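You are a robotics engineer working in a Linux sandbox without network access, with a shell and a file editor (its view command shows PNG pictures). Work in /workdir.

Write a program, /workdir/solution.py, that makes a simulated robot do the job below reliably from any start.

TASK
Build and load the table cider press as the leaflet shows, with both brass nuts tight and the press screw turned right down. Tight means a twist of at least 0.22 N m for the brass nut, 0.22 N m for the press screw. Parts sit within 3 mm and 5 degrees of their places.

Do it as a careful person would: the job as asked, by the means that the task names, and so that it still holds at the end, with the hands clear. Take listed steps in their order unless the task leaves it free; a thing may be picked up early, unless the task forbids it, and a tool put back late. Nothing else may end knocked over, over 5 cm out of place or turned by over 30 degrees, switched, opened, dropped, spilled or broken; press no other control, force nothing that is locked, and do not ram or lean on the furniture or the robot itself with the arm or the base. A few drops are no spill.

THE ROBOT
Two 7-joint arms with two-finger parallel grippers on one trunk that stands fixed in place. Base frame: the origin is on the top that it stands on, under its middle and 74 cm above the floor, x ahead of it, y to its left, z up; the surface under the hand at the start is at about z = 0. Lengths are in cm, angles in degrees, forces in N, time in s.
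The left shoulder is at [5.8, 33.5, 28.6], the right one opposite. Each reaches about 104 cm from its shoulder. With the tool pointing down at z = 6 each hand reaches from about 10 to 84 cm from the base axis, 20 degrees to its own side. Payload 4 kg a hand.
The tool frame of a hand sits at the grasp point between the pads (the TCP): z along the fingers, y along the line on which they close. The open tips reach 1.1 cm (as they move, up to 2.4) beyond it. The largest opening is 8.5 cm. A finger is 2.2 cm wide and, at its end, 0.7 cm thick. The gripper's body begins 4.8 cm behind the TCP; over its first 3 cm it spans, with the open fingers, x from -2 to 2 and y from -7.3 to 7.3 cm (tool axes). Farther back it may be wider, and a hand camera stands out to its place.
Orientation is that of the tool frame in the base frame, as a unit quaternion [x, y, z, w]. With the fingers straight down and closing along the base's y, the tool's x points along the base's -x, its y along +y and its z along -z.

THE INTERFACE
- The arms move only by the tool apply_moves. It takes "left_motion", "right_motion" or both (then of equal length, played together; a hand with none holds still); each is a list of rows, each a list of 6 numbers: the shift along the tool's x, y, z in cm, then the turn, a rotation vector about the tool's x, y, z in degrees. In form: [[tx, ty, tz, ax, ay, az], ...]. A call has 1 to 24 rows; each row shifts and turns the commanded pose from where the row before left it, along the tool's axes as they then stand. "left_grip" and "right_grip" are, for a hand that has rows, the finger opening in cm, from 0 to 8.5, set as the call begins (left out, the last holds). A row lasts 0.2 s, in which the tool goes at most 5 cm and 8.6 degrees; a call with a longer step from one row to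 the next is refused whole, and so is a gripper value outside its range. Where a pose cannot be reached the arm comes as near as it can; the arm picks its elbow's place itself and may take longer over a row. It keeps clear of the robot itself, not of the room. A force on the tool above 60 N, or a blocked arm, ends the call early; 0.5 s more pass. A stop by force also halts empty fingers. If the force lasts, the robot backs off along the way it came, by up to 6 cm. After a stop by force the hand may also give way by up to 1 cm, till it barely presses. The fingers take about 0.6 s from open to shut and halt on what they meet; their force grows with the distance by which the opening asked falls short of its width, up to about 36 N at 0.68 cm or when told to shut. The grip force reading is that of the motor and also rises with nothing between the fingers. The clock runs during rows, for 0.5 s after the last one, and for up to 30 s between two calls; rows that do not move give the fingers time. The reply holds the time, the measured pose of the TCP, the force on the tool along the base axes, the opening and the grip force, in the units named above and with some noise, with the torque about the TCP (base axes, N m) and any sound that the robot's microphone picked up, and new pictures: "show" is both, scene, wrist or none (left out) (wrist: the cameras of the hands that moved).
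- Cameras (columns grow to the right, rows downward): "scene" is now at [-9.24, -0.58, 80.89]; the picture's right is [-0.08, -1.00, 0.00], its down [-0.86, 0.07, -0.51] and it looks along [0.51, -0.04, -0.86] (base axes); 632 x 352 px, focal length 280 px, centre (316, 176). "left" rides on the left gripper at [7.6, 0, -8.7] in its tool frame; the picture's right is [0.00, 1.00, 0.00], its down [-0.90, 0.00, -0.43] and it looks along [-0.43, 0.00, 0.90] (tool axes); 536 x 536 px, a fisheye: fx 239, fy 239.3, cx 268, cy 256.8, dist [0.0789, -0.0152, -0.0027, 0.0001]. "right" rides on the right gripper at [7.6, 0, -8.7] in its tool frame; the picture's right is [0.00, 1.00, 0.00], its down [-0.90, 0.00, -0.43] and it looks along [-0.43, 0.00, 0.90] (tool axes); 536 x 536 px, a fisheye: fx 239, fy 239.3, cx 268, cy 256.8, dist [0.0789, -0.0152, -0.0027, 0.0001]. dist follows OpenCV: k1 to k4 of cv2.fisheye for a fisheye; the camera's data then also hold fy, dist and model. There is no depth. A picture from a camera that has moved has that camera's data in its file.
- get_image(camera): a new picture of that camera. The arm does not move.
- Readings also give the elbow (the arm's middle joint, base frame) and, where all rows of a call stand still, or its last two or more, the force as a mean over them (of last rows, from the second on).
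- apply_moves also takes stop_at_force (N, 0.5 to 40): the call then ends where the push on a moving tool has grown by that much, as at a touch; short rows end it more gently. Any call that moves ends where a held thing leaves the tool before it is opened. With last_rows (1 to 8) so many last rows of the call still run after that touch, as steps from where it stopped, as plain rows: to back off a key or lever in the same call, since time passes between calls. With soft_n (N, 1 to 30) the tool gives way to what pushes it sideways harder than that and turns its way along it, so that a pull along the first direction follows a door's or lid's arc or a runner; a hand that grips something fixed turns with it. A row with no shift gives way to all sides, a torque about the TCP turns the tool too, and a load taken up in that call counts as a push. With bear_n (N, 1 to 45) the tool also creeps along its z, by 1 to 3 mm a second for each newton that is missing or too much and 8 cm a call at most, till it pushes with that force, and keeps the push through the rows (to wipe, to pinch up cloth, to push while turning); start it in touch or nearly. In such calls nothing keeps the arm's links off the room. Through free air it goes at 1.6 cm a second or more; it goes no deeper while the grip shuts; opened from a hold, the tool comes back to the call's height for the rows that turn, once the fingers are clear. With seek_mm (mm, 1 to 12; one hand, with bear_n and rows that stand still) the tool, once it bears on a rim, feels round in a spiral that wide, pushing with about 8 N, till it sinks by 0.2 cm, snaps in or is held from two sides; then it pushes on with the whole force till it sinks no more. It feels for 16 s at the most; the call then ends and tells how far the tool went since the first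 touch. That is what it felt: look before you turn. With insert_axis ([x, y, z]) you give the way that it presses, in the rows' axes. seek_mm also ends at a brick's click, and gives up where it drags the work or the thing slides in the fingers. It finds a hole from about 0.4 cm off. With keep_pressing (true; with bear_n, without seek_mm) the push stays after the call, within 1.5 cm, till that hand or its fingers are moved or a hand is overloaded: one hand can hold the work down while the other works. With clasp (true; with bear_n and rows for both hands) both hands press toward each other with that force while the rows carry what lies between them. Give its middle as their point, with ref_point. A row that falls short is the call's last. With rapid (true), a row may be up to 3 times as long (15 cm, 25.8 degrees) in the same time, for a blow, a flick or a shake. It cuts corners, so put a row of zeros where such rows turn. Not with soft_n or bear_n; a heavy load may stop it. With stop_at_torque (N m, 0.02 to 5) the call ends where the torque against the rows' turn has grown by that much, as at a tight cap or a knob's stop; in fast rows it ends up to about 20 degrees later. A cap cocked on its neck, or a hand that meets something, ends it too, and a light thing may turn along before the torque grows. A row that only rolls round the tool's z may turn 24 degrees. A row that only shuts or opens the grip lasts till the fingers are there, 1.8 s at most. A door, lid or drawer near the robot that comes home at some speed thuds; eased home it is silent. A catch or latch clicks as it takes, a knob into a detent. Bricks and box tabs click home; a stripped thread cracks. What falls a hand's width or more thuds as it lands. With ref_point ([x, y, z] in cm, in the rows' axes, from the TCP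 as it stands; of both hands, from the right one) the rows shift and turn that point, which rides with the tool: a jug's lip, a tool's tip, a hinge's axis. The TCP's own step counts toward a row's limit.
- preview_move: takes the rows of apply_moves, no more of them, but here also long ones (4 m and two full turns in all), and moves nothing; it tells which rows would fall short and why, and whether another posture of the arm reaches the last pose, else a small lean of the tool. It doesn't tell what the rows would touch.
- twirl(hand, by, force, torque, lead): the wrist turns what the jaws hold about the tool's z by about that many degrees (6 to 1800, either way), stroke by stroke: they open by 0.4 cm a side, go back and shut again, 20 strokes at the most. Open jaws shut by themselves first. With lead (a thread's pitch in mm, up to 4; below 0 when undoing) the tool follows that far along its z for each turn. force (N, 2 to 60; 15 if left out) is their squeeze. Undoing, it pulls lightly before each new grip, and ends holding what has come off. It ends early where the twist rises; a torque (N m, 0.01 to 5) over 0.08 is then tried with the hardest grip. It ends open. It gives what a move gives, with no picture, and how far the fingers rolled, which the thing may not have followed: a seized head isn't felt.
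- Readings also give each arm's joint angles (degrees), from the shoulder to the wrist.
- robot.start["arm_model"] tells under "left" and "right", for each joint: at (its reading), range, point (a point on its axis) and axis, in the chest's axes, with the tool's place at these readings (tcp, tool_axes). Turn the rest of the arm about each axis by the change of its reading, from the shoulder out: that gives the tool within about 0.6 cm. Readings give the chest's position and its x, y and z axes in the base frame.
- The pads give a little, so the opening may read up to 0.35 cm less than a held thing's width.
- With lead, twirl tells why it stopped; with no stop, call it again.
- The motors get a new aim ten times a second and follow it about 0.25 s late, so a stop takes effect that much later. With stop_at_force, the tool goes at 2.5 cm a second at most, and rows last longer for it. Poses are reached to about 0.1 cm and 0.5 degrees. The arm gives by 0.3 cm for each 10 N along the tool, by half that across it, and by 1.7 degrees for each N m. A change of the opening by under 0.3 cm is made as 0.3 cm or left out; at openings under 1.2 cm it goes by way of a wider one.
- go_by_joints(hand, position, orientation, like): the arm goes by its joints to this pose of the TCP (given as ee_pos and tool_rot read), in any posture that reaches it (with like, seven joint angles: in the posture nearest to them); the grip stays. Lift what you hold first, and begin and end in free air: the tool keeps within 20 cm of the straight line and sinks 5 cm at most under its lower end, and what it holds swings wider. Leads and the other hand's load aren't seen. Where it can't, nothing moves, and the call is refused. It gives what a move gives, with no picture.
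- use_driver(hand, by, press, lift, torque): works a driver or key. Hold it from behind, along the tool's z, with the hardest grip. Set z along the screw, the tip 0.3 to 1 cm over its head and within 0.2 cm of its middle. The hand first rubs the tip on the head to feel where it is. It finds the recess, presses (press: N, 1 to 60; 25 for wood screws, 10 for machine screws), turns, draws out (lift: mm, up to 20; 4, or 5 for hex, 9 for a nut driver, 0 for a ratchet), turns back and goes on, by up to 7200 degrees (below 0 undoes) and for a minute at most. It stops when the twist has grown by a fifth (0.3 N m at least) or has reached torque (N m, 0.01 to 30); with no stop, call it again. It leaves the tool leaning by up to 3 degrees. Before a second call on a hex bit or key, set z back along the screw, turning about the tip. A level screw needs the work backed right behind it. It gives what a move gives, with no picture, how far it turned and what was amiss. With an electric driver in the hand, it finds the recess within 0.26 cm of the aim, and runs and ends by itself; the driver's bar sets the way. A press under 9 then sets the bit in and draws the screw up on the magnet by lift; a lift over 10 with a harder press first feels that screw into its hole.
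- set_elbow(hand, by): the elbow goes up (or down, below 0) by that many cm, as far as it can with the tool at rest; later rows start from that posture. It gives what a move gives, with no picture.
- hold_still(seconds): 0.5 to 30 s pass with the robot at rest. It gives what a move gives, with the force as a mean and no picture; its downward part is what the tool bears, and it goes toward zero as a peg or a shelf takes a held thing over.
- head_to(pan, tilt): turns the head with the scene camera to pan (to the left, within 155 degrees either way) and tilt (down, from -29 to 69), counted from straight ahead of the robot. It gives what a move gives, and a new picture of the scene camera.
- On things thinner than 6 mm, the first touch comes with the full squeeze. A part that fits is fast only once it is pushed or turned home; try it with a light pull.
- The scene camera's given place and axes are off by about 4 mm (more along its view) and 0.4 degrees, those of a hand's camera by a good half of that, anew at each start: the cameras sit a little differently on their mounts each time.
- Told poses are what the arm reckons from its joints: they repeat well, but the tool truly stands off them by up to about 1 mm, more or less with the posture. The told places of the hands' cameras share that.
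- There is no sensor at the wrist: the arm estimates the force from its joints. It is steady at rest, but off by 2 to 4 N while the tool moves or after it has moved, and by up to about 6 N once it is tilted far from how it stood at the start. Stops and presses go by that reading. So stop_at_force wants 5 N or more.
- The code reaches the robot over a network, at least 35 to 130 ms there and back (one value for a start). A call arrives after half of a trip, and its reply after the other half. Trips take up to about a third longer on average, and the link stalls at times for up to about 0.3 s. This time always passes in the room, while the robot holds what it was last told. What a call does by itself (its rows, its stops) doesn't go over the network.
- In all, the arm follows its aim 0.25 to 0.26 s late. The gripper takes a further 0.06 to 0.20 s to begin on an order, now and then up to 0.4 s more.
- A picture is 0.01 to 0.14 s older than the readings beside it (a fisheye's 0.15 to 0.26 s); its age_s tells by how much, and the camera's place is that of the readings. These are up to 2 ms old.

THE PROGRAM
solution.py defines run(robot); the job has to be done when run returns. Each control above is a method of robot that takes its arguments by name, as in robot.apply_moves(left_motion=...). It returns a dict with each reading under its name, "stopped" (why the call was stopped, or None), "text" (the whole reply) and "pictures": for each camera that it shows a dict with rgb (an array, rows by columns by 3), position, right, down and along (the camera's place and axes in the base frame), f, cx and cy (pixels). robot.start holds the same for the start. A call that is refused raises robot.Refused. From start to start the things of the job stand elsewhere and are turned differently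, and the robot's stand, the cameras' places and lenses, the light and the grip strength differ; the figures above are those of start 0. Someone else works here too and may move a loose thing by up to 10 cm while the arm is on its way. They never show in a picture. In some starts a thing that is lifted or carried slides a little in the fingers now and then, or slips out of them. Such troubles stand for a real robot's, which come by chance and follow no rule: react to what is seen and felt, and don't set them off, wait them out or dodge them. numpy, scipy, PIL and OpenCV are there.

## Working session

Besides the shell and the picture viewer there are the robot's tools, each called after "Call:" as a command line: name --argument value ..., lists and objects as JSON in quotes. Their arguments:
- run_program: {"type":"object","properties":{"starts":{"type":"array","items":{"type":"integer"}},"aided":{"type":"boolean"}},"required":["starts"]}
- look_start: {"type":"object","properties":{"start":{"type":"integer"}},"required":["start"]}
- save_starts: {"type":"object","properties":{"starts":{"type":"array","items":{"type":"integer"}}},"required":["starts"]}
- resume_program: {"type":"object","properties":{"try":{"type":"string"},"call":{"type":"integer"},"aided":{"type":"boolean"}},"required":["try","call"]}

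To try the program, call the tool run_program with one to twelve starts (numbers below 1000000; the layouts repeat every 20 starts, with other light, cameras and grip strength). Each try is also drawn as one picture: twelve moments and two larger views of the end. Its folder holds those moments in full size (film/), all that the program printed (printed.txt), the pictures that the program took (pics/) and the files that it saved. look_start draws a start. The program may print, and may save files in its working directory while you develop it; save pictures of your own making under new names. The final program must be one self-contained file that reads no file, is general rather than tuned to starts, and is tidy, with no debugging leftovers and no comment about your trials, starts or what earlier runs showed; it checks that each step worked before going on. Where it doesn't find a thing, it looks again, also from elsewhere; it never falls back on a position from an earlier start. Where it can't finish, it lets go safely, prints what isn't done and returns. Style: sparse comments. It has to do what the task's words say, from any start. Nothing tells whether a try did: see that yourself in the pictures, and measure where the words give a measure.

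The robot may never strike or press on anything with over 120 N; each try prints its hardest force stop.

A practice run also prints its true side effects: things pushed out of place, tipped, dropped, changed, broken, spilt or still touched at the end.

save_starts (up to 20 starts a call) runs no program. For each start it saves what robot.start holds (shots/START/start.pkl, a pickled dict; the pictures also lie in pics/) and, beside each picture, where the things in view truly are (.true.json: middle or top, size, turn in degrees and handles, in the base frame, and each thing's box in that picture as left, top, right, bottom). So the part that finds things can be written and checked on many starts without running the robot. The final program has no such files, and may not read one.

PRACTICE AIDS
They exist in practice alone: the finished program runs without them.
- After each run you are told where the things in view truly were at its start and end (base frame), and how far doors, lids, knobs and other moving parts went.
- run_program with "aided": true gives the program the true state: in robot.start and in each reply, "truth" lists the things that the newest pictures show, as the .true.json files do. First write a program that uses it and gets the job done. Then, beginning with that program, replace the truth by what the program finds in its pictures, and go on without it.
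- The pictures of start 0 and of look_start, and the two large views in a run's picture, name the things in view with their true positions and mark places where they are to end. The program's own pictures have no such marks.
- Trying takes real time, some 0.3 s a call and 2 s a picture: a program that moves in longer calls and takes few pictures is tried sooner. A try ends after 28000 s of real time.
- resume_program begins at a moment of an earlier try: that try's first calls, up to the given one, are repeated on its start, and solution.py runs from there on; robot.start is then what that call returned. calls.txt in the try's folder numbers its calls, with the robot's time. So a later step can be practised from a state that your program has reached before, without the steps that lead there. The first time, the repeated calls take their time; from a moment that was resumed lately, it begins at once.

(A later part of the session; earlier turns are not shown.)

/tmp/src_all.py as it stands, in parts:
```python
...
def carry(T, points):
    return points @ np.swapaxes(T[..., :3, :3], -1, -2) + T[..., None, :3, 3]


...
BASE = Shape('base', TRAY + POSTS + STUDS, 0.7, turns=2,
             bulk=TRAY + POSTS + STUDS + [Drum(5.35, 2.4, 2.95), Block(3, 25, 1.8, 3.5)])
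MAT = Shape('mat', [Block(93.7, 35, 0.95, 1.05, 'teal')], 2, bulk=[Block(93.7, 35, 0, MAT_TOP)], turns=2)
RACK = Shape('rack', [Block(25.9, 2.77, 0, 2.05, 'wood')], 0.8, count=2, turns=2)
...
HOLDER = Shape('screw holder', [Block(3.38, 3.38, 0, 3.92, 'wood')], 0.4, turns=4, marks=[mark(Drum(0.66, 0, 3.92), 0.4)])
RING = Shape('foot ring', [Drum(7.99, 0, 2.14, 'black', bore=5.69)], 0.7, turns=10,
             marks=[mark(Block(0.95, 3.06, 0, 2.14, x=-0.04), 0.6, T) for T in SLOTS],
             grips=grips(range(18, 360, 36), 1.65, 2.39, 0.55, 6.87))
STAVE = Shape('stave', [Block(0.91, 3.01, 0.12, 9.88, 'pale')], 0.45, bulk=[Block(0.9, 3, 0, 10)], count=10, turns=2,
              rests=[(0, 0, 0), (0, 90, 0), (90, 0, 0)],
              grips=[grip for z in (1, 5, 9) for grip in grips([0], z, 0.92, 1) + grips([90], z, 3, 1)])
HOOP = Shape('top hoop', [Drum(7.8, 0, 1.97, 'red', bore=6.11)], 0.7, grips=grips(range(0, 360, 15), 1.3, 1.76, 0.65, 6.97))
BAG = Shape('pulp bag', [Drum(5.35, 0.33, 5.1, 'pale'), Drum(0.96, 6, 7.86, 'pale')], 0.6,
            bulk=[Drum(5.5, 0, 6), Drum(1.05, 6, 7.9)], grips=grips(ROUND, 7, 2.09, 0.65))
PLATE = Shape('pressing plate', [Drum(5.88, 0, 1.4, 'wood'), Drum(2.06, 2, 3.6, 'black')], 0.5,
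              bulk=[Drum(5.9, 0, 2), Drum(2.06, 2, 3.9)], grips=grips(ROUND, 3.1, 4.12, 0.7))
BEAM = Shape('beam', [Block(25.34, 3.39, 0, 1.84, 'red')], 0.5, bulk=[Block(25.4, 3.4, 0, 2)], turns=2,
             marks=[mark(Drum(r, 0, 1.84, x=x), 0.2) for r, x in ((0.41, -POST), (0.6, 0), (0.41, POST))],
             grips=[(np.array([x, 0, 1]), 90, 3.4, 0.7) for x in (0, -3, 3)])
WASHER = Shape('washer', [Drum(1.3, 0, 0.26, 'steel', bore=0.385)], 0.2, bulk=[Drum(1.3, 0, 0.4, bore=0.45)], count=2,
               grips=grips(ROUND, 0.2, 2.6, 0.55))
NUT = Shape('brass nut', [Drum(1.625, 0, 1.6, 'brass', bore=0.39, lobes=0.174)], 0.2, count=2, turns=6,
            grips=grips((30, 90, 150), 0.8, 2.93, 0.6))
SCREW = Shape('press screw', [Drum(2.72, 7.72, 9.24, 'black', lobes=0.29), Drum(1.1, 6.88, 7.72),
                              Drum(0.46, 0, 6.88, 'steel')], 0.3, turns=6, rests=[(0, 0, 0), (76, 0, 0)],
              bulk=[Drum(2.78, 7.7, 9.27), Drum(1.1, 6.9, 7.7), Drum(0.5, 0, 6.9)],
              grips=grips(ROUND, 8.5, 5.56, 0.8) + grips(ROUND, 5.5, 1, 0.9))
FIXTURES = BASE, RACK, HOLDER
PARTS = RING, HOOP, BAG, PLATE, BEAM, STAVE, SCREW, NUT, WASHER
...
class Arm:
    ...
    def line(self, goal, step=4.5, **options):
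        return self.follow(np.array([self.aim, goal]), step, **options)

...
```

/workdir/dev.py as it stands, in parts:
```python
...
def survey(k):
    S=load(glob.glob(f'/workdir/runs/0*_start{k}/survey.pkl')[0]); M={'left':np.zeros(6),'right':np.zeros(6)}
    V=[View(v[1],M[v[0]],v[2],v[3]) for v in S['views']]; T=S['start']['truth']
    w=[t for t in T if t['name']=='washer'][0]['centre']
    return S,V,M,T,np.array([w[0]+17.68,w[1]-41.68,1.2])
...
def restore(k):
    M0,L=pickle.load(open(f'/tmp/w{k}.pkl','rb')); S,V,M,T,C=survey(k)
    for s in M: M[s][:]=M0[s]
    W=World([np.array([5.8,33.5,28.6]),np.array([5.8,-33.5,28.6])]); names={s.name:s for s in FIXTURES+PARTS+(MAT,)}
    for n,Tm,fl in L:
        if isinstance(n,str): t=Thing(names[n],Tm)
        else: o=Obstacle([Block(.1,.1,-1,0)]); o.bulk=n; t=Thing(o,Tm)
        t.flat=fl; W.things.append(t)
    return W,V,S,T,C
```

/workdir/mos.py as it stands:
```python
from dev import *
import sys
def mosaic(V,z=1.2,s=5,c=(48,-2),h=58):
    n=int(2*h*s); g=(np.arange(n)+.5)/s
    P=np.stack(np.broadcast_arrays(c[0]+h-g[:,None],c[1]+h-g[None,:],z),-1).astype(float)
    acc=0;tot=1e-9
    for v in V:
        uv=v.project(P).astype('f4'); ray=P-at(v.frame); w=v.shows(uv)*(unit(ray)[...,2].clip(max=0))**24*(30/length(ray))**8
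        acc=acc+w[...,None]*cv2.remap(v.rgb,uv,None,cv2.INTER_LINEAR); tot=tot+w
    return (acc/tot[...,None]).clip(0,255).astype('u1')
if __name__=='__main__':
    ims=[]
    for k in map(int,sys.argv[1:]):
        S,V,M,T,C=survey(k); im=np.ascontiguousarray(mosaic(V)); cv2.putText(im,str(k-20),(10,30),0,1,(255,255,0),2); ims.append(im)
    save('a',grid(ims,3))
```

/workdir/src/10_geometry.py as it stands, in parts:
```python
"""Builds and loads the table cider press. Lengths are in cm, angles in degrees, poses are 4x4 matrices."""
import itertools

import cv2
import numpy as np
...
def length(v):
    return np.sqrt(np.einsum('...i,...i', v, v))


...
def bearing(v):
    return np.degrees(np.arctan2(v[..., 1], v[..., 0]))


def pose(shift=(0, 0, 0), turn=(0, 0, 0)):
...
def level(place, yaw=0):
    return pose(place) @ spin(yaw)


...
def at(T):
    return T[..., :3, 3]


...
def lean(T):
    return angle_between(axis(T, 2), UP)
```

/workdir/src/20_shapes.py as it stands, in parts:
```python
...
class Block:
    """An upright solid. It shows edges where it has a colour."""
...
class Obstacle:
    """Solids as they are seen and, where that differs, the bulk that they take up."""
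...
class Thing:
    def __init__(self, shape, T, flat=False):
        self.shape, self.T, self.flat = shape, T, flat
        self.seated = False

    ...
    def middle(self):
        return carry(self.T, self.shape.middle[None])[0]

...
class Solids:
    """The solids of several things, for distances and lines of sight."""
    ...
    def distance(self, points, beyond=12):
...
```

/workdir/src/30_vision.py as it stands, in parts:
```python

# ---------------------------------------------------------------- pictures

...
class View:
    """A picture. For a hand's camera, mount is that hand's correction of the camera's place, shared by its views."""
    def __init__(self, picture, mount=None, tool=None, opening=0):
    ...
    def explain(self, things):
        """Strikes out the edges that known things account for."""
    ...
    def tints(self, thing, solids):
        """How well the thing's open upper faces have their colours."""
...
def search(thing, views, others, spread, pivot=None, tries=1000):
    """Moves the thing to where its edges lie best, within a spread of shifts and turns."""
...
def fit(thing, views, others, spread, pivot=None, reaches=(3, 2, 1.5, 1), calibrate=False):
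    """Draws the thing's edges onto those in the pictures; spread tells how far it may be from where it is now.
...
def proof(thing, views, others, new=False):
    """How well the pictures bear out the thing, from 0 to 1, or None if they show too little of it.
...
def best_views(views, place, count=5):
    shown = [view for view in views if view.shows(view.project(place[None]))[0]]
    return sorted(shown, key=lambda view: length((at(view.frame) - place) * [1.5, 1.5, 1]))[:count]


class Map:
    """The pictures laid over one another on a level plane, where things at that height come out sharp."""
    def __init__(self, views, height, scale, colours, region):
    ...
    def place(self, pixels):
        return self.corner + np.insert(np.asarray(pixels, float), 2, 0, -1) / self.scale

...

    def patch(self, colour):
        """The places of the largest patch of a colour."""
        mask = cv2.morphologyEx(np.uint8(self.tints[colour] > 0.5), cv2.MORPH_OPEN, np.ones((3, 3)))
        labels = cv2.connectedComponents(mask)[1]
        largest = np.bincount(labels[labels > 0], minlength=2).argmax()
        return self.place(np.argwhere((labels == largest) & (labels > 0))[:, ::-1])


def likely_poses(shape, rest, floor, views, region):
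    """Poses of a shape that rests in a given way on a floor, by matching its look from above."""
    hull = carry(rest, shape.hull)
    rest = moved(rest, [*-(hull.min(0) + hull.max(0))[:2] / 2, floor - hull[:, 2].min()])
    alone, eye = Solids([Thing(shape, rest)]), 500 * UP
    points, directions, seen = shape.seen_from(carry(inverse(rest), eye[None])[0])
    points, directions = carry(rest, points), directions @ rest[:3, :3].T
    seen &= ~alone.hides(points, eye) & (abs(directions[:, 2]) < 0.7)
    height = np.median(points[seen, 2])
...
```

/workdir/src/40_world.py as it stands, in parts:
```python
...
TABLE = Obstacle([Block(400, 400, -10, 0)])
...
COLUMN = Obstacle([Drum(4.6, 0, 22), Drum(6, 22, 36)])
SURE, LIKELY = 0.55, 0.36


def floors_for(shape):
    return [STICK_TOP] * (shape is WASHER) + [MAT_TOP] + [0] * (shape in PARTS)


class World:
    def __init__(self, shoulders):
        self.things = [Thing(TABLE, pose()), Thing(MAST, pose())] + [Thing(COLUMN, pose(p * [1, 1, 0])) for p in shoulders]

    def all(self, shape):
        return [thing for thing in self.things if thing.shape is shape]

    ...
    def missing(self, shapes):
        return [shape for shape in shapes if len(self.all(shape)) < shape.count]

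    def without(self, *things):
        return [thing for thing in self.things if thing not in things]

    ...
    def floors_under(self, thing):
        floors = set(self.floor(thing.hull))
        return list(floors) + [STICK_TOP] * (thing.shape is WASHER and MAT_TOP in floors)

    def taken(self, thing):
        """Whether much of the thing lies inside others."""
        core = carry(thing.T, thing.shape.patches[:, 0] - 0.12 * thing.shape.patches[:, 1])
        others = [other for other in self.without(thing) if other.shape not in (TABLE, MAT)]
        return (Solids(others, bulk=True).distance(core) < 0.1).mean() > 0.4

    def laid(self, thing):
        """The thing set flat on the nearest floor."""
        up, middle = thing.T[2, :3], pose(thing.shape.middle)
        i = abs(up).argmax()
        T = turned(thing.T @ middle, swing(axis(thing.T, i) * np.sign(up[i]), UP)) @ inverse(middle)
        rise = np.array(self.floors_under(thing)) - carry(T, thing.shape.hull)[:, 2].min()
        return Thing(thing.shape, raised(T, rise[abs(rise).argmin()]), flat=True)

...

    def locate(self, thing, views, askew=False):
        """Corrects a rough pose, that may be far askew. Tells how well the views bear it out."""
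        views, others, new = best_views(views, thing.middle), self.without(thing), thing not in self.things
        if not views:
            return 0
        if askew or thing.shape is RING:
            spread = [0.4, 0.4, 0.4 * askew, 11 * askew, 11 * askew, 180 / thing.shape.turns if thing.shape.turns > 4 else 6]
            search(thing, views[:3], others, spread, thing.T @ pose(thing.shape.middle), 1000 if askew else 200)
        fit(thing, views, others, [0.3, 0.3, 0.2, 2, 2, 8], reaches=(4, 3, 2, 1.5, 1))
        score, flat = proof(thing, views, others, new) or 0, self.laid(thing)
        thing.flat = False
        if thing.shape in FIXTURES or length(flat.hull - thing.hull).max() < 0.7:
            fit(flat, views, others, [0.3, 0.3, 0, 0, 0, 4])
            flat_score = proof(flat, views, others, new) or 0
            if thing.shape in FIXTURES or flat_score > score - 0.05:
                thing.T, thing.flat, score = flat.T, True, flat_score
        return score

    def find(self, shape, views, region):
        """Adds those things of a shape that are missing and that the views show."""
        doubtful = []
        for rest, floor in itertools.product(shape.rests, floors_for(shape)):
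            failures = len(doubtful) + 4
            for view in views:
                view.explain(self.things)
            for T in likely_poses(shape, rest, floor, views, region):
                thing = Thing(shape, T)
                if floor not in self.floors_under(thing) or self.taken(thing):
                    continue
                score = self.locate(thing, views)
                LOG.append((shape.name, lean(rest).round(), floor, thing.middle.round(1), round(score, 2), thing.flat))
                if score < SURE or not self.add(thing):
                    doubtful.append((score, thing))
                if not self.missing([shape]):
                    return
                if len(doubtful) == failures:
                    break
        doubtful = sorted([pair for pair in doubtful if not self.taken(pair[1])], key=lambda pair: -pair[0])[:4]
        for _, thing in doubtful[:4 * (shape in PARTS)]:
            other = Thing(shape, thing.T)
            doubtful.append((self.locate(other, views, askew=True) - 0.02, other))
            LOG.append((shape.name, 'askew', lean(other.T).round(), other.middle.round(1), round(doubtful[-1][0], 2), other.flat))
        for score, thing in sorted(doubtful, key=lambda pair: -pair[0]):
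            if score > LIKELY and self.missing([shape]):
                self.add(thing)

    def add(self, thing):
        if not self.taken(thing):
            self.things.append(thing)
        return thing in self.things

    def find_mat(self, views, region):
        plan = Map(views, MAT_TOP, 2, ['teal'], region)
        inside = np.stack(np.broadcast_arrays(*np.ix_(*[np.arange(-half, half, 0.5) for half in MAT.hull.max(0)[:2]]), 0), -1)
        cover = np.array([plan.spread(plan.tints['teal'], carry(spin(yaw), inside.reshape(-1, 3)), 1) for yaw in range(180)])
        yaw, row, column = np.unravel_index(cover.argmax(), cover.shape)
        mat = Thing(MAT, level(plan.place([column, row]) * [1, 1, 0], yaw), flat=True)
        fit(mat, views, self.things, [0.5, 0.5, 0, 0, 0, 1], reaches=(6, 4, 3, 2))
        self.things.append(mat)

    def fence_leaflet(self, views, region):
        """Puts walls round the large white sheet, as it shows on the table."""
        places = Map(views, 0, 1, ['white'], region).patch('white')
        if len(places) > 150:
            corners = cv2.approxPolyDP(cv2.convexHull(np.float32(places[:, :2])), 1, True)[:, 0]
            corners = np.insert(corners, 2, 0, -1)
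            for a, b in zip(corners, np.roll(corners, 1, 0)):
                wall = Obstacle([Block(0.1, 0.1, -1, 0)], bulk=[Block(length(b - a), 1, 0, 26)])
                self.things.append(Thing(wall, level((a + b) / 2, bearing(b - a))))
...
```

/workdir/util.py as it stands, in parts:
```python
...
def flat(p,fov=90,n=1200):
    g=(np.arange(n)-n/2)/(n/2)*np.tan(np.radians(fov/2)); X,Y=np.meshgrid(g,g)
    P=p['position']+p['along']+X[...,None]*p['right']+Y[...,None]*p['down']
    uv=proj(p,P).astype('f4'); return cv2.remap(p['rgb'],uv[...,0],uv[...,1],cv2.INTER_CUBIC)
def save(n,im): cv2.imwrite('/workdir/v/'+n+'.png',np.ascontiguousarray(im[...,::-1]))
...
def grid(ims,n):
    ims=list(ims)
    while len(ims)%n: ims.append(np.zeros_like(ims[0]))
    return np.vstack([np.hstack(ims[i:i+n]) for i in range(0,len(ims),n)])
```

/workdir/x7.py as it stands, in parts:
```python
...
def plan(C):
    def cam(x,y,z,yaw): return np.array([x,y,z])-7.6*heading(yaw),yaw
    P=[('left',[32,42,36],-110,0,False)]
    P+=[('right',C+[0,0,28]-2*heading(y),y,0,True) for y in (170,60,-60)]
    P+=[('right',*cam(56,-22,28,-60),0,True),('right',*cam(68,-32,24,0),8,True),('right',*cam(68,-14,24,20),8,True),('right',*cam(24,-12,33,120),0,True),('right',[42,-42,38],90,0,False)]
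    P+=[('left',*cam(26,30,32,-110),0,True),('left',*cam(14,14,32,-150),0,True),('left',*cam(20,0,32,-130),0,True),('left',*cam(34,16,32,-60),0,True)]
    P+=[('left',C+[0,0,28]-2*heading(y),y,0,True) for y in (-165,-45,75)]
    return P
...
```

View /workdir/v/a.png

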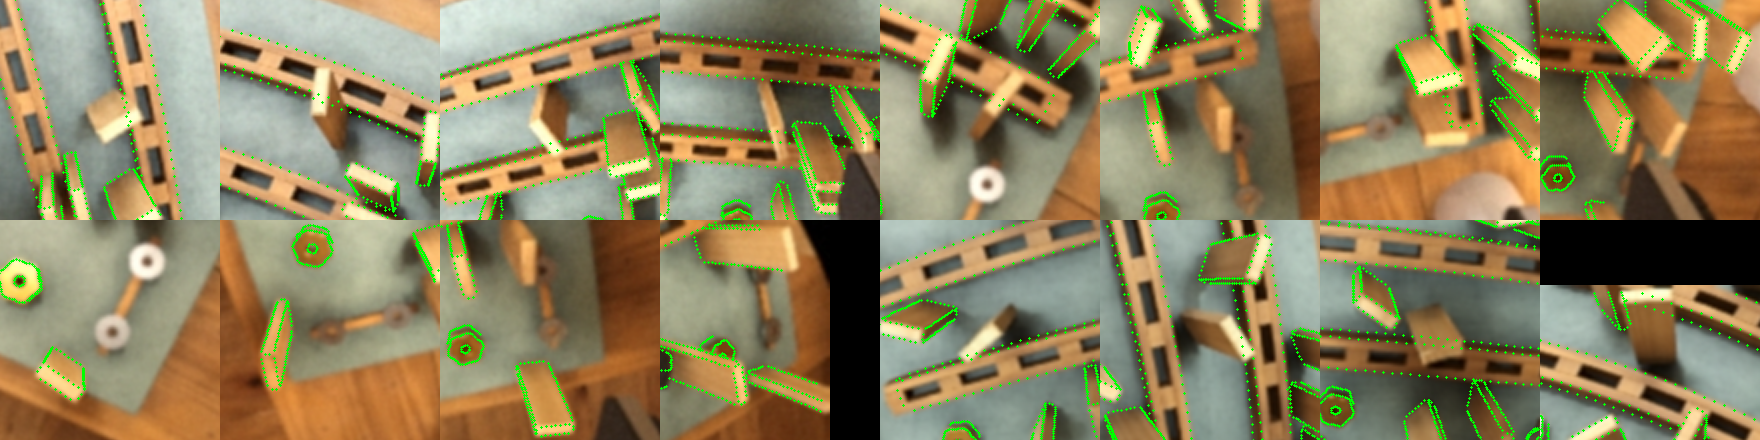

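```bash
cd /workdir && cat > c7.py <<'EOF'
from mos import *
ims=[]
for k in map(int,sys.argv[1:]):
    W,V,S,T,C=restore(k); im=np.ascontiguousarray(mosaic(V,0,3))
    for t in W.things[4:]:
        if not isinstance(t.shape,Shape):
            e=carry(t.T,np.array([[-1,0,0],[1,0,0]])*t.shape.bulk[0,3]); q=[(int((56-p[1])*3),int((106-p[0])*3)) for p in e]; cv2.line(im,*q,(0,0,255),2)
    ims.append(im)
save('a',grid(ims,5))
EOF
python3 c7.py 20 21 22 23 24 25 26 27 28 29 30 31 32 33 34
```

```text
(no output)
```

View /workdir/v/a.png

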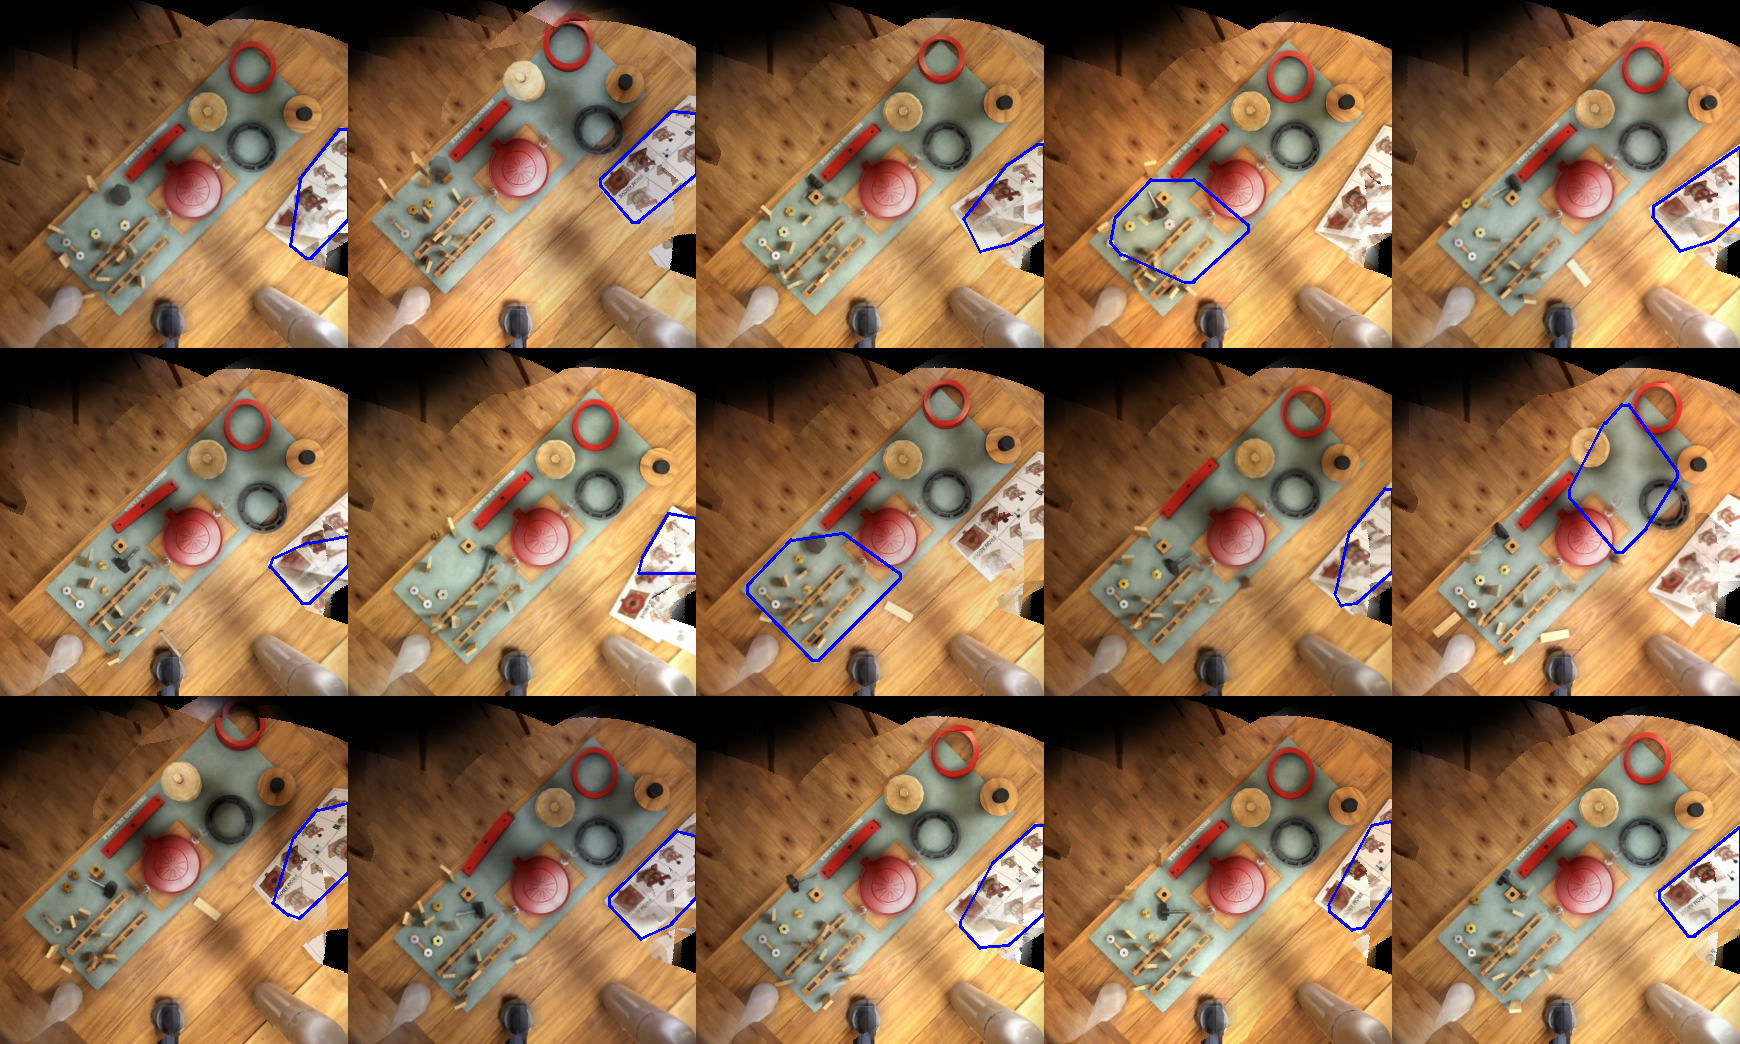

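```bash
cd /workdir && python3 - <<'EOF'
s=open('src/30_vision.py').read()
a=s.index('    def patch(self'); b=s.index('def likely_poses')
s=s[:a].rstrip('\n')+'\n\n\n'+s[b:]
open('src/30_vision.py','w').write(s)
s=open('src/40_world.py').read()
a=s.index('    def find(self'); b=s.index('    def find_mat')
s=s[:a]+'''    def find(self, shape, views, region):
        """Adds those things of a shape that are missing and that the views show. Doubtful ones stand in for
        missing ones until those are found."""
        doubtful = []
        for rest, floor in itertools.product(shape.rests, floors_for(shape)):
            while self.missing([shape]) and self.scan(shape, rest, floor, views, region, doubtful):
                pass
        if self.missing([shape]):
            doubtful = sorted([thing for thing in doubtful if not self.taken(thing)], key=trust)[::-1][:3]
            for thing in doubtful[:3 * (shape in PARTS)]:
                doubtful.append(Thing(shape, thing.T))
                self.locate(doubtful[-1], views, askew=True)
                doubtful[-1].trust -= 0.03
            for thing in sorted(doubtful, key=trust)[::-1]:
                ghost = any(kind is shape and length(place - thing.middle) < 2 for kind, place in self.ghosts)
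                if thing.trust > LIKELY and not ghost and not self.taken(thing):
                    self.things.append(thing)
        keep = shape.count + bool(self.missing([shape]))
        self.things = self.without(*sorted(self.all(shape), key=trust)[:-keep])

    def scan(self, shape, rest, floor, views, region, doubtful):
        """Tries the likeliest places of one way to rest. Tells whether that gave a sure find."""
        sure = [thing for thing in self.things if thing.trust >= SURE]
        for view in views:
            view.explain(sure)
        failures, found = 0, False
        for T in likely_poses(shape, rest, floor, views, region):
            thing = Thing(shape, T, trust=0)
            if failures > 3 or not self.missing([shape]):
                break
            if floor in self.floors_under(thing) and not self.taken(thing, SURE):
                if self.locate(thing, views) < SURE:
                    doubtful.append(thing)
                    failures += 1
                elif not self.taken(thing, SURE):
                    self.things.append(thing)
                    self.things = [other for other in self.things if other.trust >= SURE or not self.taken(other)]
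                    found = True
        return found

'''+s[b:]
s=s.replace('''        return [shape for shape in shapes if len(self.all(shape)) < shape.count]
''','''        return [shape for shape in shapes if sum(thing.trust >= SURE for thing in self.all(shape)) < shape.count]
''')
s=s.replace('''    def taken(self, thing):
        """Whether much of the thing lies inside others."""''','''    def taken(self, thing, least=0):
        """Whether much of the thing lies inside others that are trusted at least so much."""''')
s=s.replace("if other.shape not in (TABLE, MAT)]","if other.shape not in (TABLE, MAT) and other.trust >= least]")
s=s.replace("SURE, LIKELY = 0.55, 0.36\n","SURE, LIKELY = 0.47, 0.3\ntrust = operator.attrgetter('trust')\n")
s=s.replace("for p in shoulders]\n","for p in shoulders]\n        self.ghosts = []\n")
a=s.index('    def locate(self'); b=s.index('    def find(self')
s=s[:a]+'''    def locate(self, thing, views, askew=False):
        """Corrects a rough pose, that may be far askew. Tells how well the views bear it out."""
        views, new = best_views(views, thing.middle), thing not in self.things
        others = [other for other in self.without(thing) if other.trust >= SURE]
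        thing.flat, thing.trust = False, 0
        if not views:
            return 0
        if askew or thing.shape is RING:
            spread = [0.4, 0.4, 0.4 * askew, 11 * askew, 11 * askew, 180 / thing.shape.turns if thing.shape.turns > 4 else 6]
            search(thing, views[:3], others, spread, thing.T @ pose(thing.shape.middle), 1000 if askew else 200)
        fit(thing, views, others, [0.3, 0.3, 0.2, 2, 2, 8], reaches=(4, 3, 2, 1.5, 1))
        thing.trust, flat = proof(thing, views, others, new) or 0, self.laid(thing)
        if thing.shape in FIXTURES or length(flat.hull - thing.hull).max() < 0.9:
            fit(flat, views, others, [0.3, 0.3, 0, 0, 0, 4])
            score = proof(flat, views, others, new) or 0
            if thing.shape in FIXTURES or score > thing.trust - 0.05:
                thing.T, thing.flat, thing.trust = flat.T, True, score
        return thing.trust

'''+s[b:]
a=s.index('        places = Map(views, 0, 1')
s=s[:a]+'''        plan = Map(views, 0, 2, ['white'], region)
        pixels = np.argwhere(plan.tints['white'] > 0.4)
        pixels = pixels[Solids(self.without(*self.all(TABLE)), bulk=True).distance(plan.place(pixels[:, ::-1])) > 2]
        mask = np.zeros(plan.field.shape, np.uint8)
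        mask[tuple(pixels.T)] = 1
        for how, size in (cv2.MORPH_OPEN, 2), (cv2.MORPH_CLOSE, 9), (cv2.MORPH_OPEN, 9):
            mask = cv2.morphologyEx(mask, how, np.ones((size, size)))
        outlines = cv2.findContours(mask, cv2.RETR_EXTERNAL, cv2.CHAIN_APPROX_SIMPLE)[0]
        for outline in sorted(outlines, key=cv2.contourArea)[-1:]:
            corners = plan.place(cv2.approxPolyDP(cv2.convexHull(outline), 2, True)[:, 0])
            for a, b in zip(corners, np.roll(corners, 1, 0)):
                wall = Obstacle([Block(0.1, 0.1, -1, 0)], bulk=[Block(length(b - a), 1, 0, 26)])
                self.things.append(Thing(wall, level((a + b) / 2, bearing(b - a))))
'''
open('src/40_world.py','w').write(s)
s=open('src/20_shapes.py').read()
s=s.replace('''    def __init__(self, shape, T, flat=False):
        self.shape, self.T, self.flat = shape, T, flat
''','''    def __init__(self, shape, T, flat=False, trust=1):
        self.shape, self.T, self.flat, self.trust = shape, T, flat, trust
''')
open('src/20_shapes.py','w').write(s)
s=open('src/10_geometry.py').read()
s=s.replace("import itertools\n","import itertools\nimport operator\n")
open('src/10_geometry.py','w').write(s)
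EOF
cat > t5.py <<'EOF'
from dev import *
import sys
R=(np.array([48,-2]),58)
SH=[np.array([5.8,33.5,28.6]),np.array([5.8,-33.5,28.6])]
def build(k,verbose=True):
    S,V,M,T,C=survey(k); t0=time.time()
    W=World(SH); st=[View(p) for p in S['start']['pictures'].values()]
    W.find(BASE,st,R); b=W.all(BASE)
    print(k,'start base',[((at(x.T)-C).round(1),round(x.trust,2)) for x in b])
    for idx in ([0,1,2],[11,12,13]):
        b=Thing(BASE,level(C,135)); fit(b,[V[i] for i in idx],[],[1,1,0,0,0,3],reaches=(5,5,4,3,2,1.5,1),calibrate=True)
    W=World(SH); W.things.append(b); b.flat=True; tt=[]
    W.find_mat(V,R); W.fence_leaflet(V,R)
    for sh in (RING,HOOP,BAG,PLATE,BEAM,RACK,STAVE,HOLDER,NUT,WASHER,SCREW):
        t=time.time(); W.find(sh,V,R); tt.append(time.time()-t)
    print('   t',round(sum(tt)),'missing',[s.name for s in W.missing(FIXTURES+PARTS)],'notflat',[(t.shape.name,round(float(lean(t.T)))) for t in W.things if isinstance(t.shape,Shape) and not t.flat])
    for t in T:
        c=np.array(t['centre']); d=min(length(x.middle-c) for x in W.things if isinstance(x.shape,Shape))
        if d>.3: print('   far',t['name'],c,round(d,2),t['tilt'])
    print('   doubt',*[f'{t.shape.name} {t.middle.round(1)} {t.trust:.2f};' for t in W.things if t.trust<SURE])
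    return W,V,M
if __name__=='__main__':
    for k in map(int,sys.argv[1:]):
        W,V,M=build(k)
        pickle.dump((M,[(t.shape.name if isinstance(t.shape,Shape) else t.shape.bulk,t.T,t.flat,t.trust) for t in W.things[4:]]),open(f'/tmp/w{k}.pkl','wb'))
EOF
sed -i 's/for n,Tm,fl in L:/for n,Tm,fl,tr in L:/; s/t.flat=fl; W.things/t.flat=fl; t.trust=tr; W.things/' dev.py
export OMP_NUM_THREADS=1 OPENBLAS_NUM_THREADS=1; (python3 t5.py 20 24 26 21 23 27 28 31 > /tmp/o1 2>&1 & python3 t5.py 25 29 30 22 32 33 34 35 > /tmp/o2 2>&1; wait); cat /tmp/o1 /tmp/o2 | cut -c1-260;python3 c7.py 20 21 22 23 24 25 26 27 28 29 30 31 32 33 34
```

```text
20 start base [(array([-0.1, -0.1, -0. ]), np.float64(0.37))]
   t 19 missing ['screw holder', 'press screw'] notflat []
   doubt screw holder [39.2 15.8  3.2] 0.31; press screw [39.3 15.9  5.8] 0.45;
24 start base [(array([-0.1,  0.1, -0. ]), np.float64(0.43))]
   t 26 missing ['brass nut'] notflat [('pressing plate', 10), ('brass nut', 16), ('press screw', 74)]
   doubt brass nut [37.6 31.   1. ] 0.37;
26 start base [(array([-0.1,  0.1, -0. ]), np.float64(0.45))]
   t 26 missing ['rack', 'brass nut'] notflat [('brass nut', 0), ('press screw', 89)]
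   doubt rack [17.3  9.6  2.2] 0.40; brass nut [43.  26.5  0.7] 0.37;
21 start base [(array([-0. ,  0.1,  0. ]), np.float64(0.63))]
   t 15 missing ['washer'] notflat []
   doubt washer [32.3 40.9  2.2] 0.46; washer [32.4 41.2  1.4] 0.39;
23 start base [(array([-0.6,  0.1,  0. ]), np.float64(0.46))]
   t 21 missing [] notflat [('press screw', 74)]
   doubt
27 start base [(array([ 0.1, -0.2,  0. ]), np.float64(0.7))]
   t 24 missing ['screw holder', 'brass nut'] notflat [('top hoop', 6), ('pressing plate', 10)]
   doubt brass nut [35.3 21.5  2. ] 0.42;
28 start base [(array([-0.1, -0.1, -0. ]), np.float64(0.42))]
   t 22 missing ['washer'] notflat [('washer', 0), ('press screw', 75)]
   doubt washer [20.9 29.4  2.2] 0.46; washer [20.8 29.4  1.7] 0.37;
31 start base [(array([-0.1, -0.3,  0. ]), np.float64(0.52))]
   t 24 missing [] notflat [('pressing plate', 12), ('press screw', 74)]
   doubt
25 start base [(array([-0.2, -0.3, -0. ]), np.float64(0.54))]
   t 29 missing [] notflat [('stave', 90), ('press screw', 74)]
   doubt
29 start base [(array([-0. , -0.4, -0. ]), np.float64(0.65))]
   t 30 missing [] notflat [('stave', 87), ('stave', 89), ('press screw', 74)]
   doubt
30 start base [(array([-0. , -0.2,  0. ]), np.float64(0.62))]
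   t 33 missing ['washer'] notflat [('top hoop', 7), ('brass nut', 2), ('press screw', 74)]
   doubt washer [28.  36.4  2.2] 0.46; washer [28.  36.5  1.4] 0.44;
22 start base [(array([ 0. , -0.3, -0. ]), np.float64(0.62))]
   t 23 missing [] notflat [('top hoop', 8), ('beam', 2), ('press screw', 74)]
   doubt
32 start base [(array([-0.1, -0.3,  0. ]), np.float64(0.54))]
   t 17 missing [] notflat [('press screw', 74)]
   doubt
33 start base [(array([-0.2,  0.2, -0. ]), np.float64(0.62))]
   t 21 missing [] notflat [('press screw', 87)]
   doubt
34 start base [(array([-0.1, -0.2,  0. ]), np.float64(0.53))]
   t 22 missing ['press screw'] notflat [('stave', 0), ('stave', 0), ('press screw', 74)]
   doubt press screw [42.3 15.6  3. ] 0.46;
35 start base [(array([-0.,  0.,  0.]), np.float64(0.65))]
   t 30 missing ['rack', 'stave', 'press screw'] notflat [('top hoop', 0), ('press screw', 65)]
   doubt rack [16.4 10.3  2.2] 0.47; stave [22.5 -2.5  6.2] 0.40; stave [ 25.8 -28.6   0.4] 0.35; press screw [44.9 20.7  2.3] 0.46;
```

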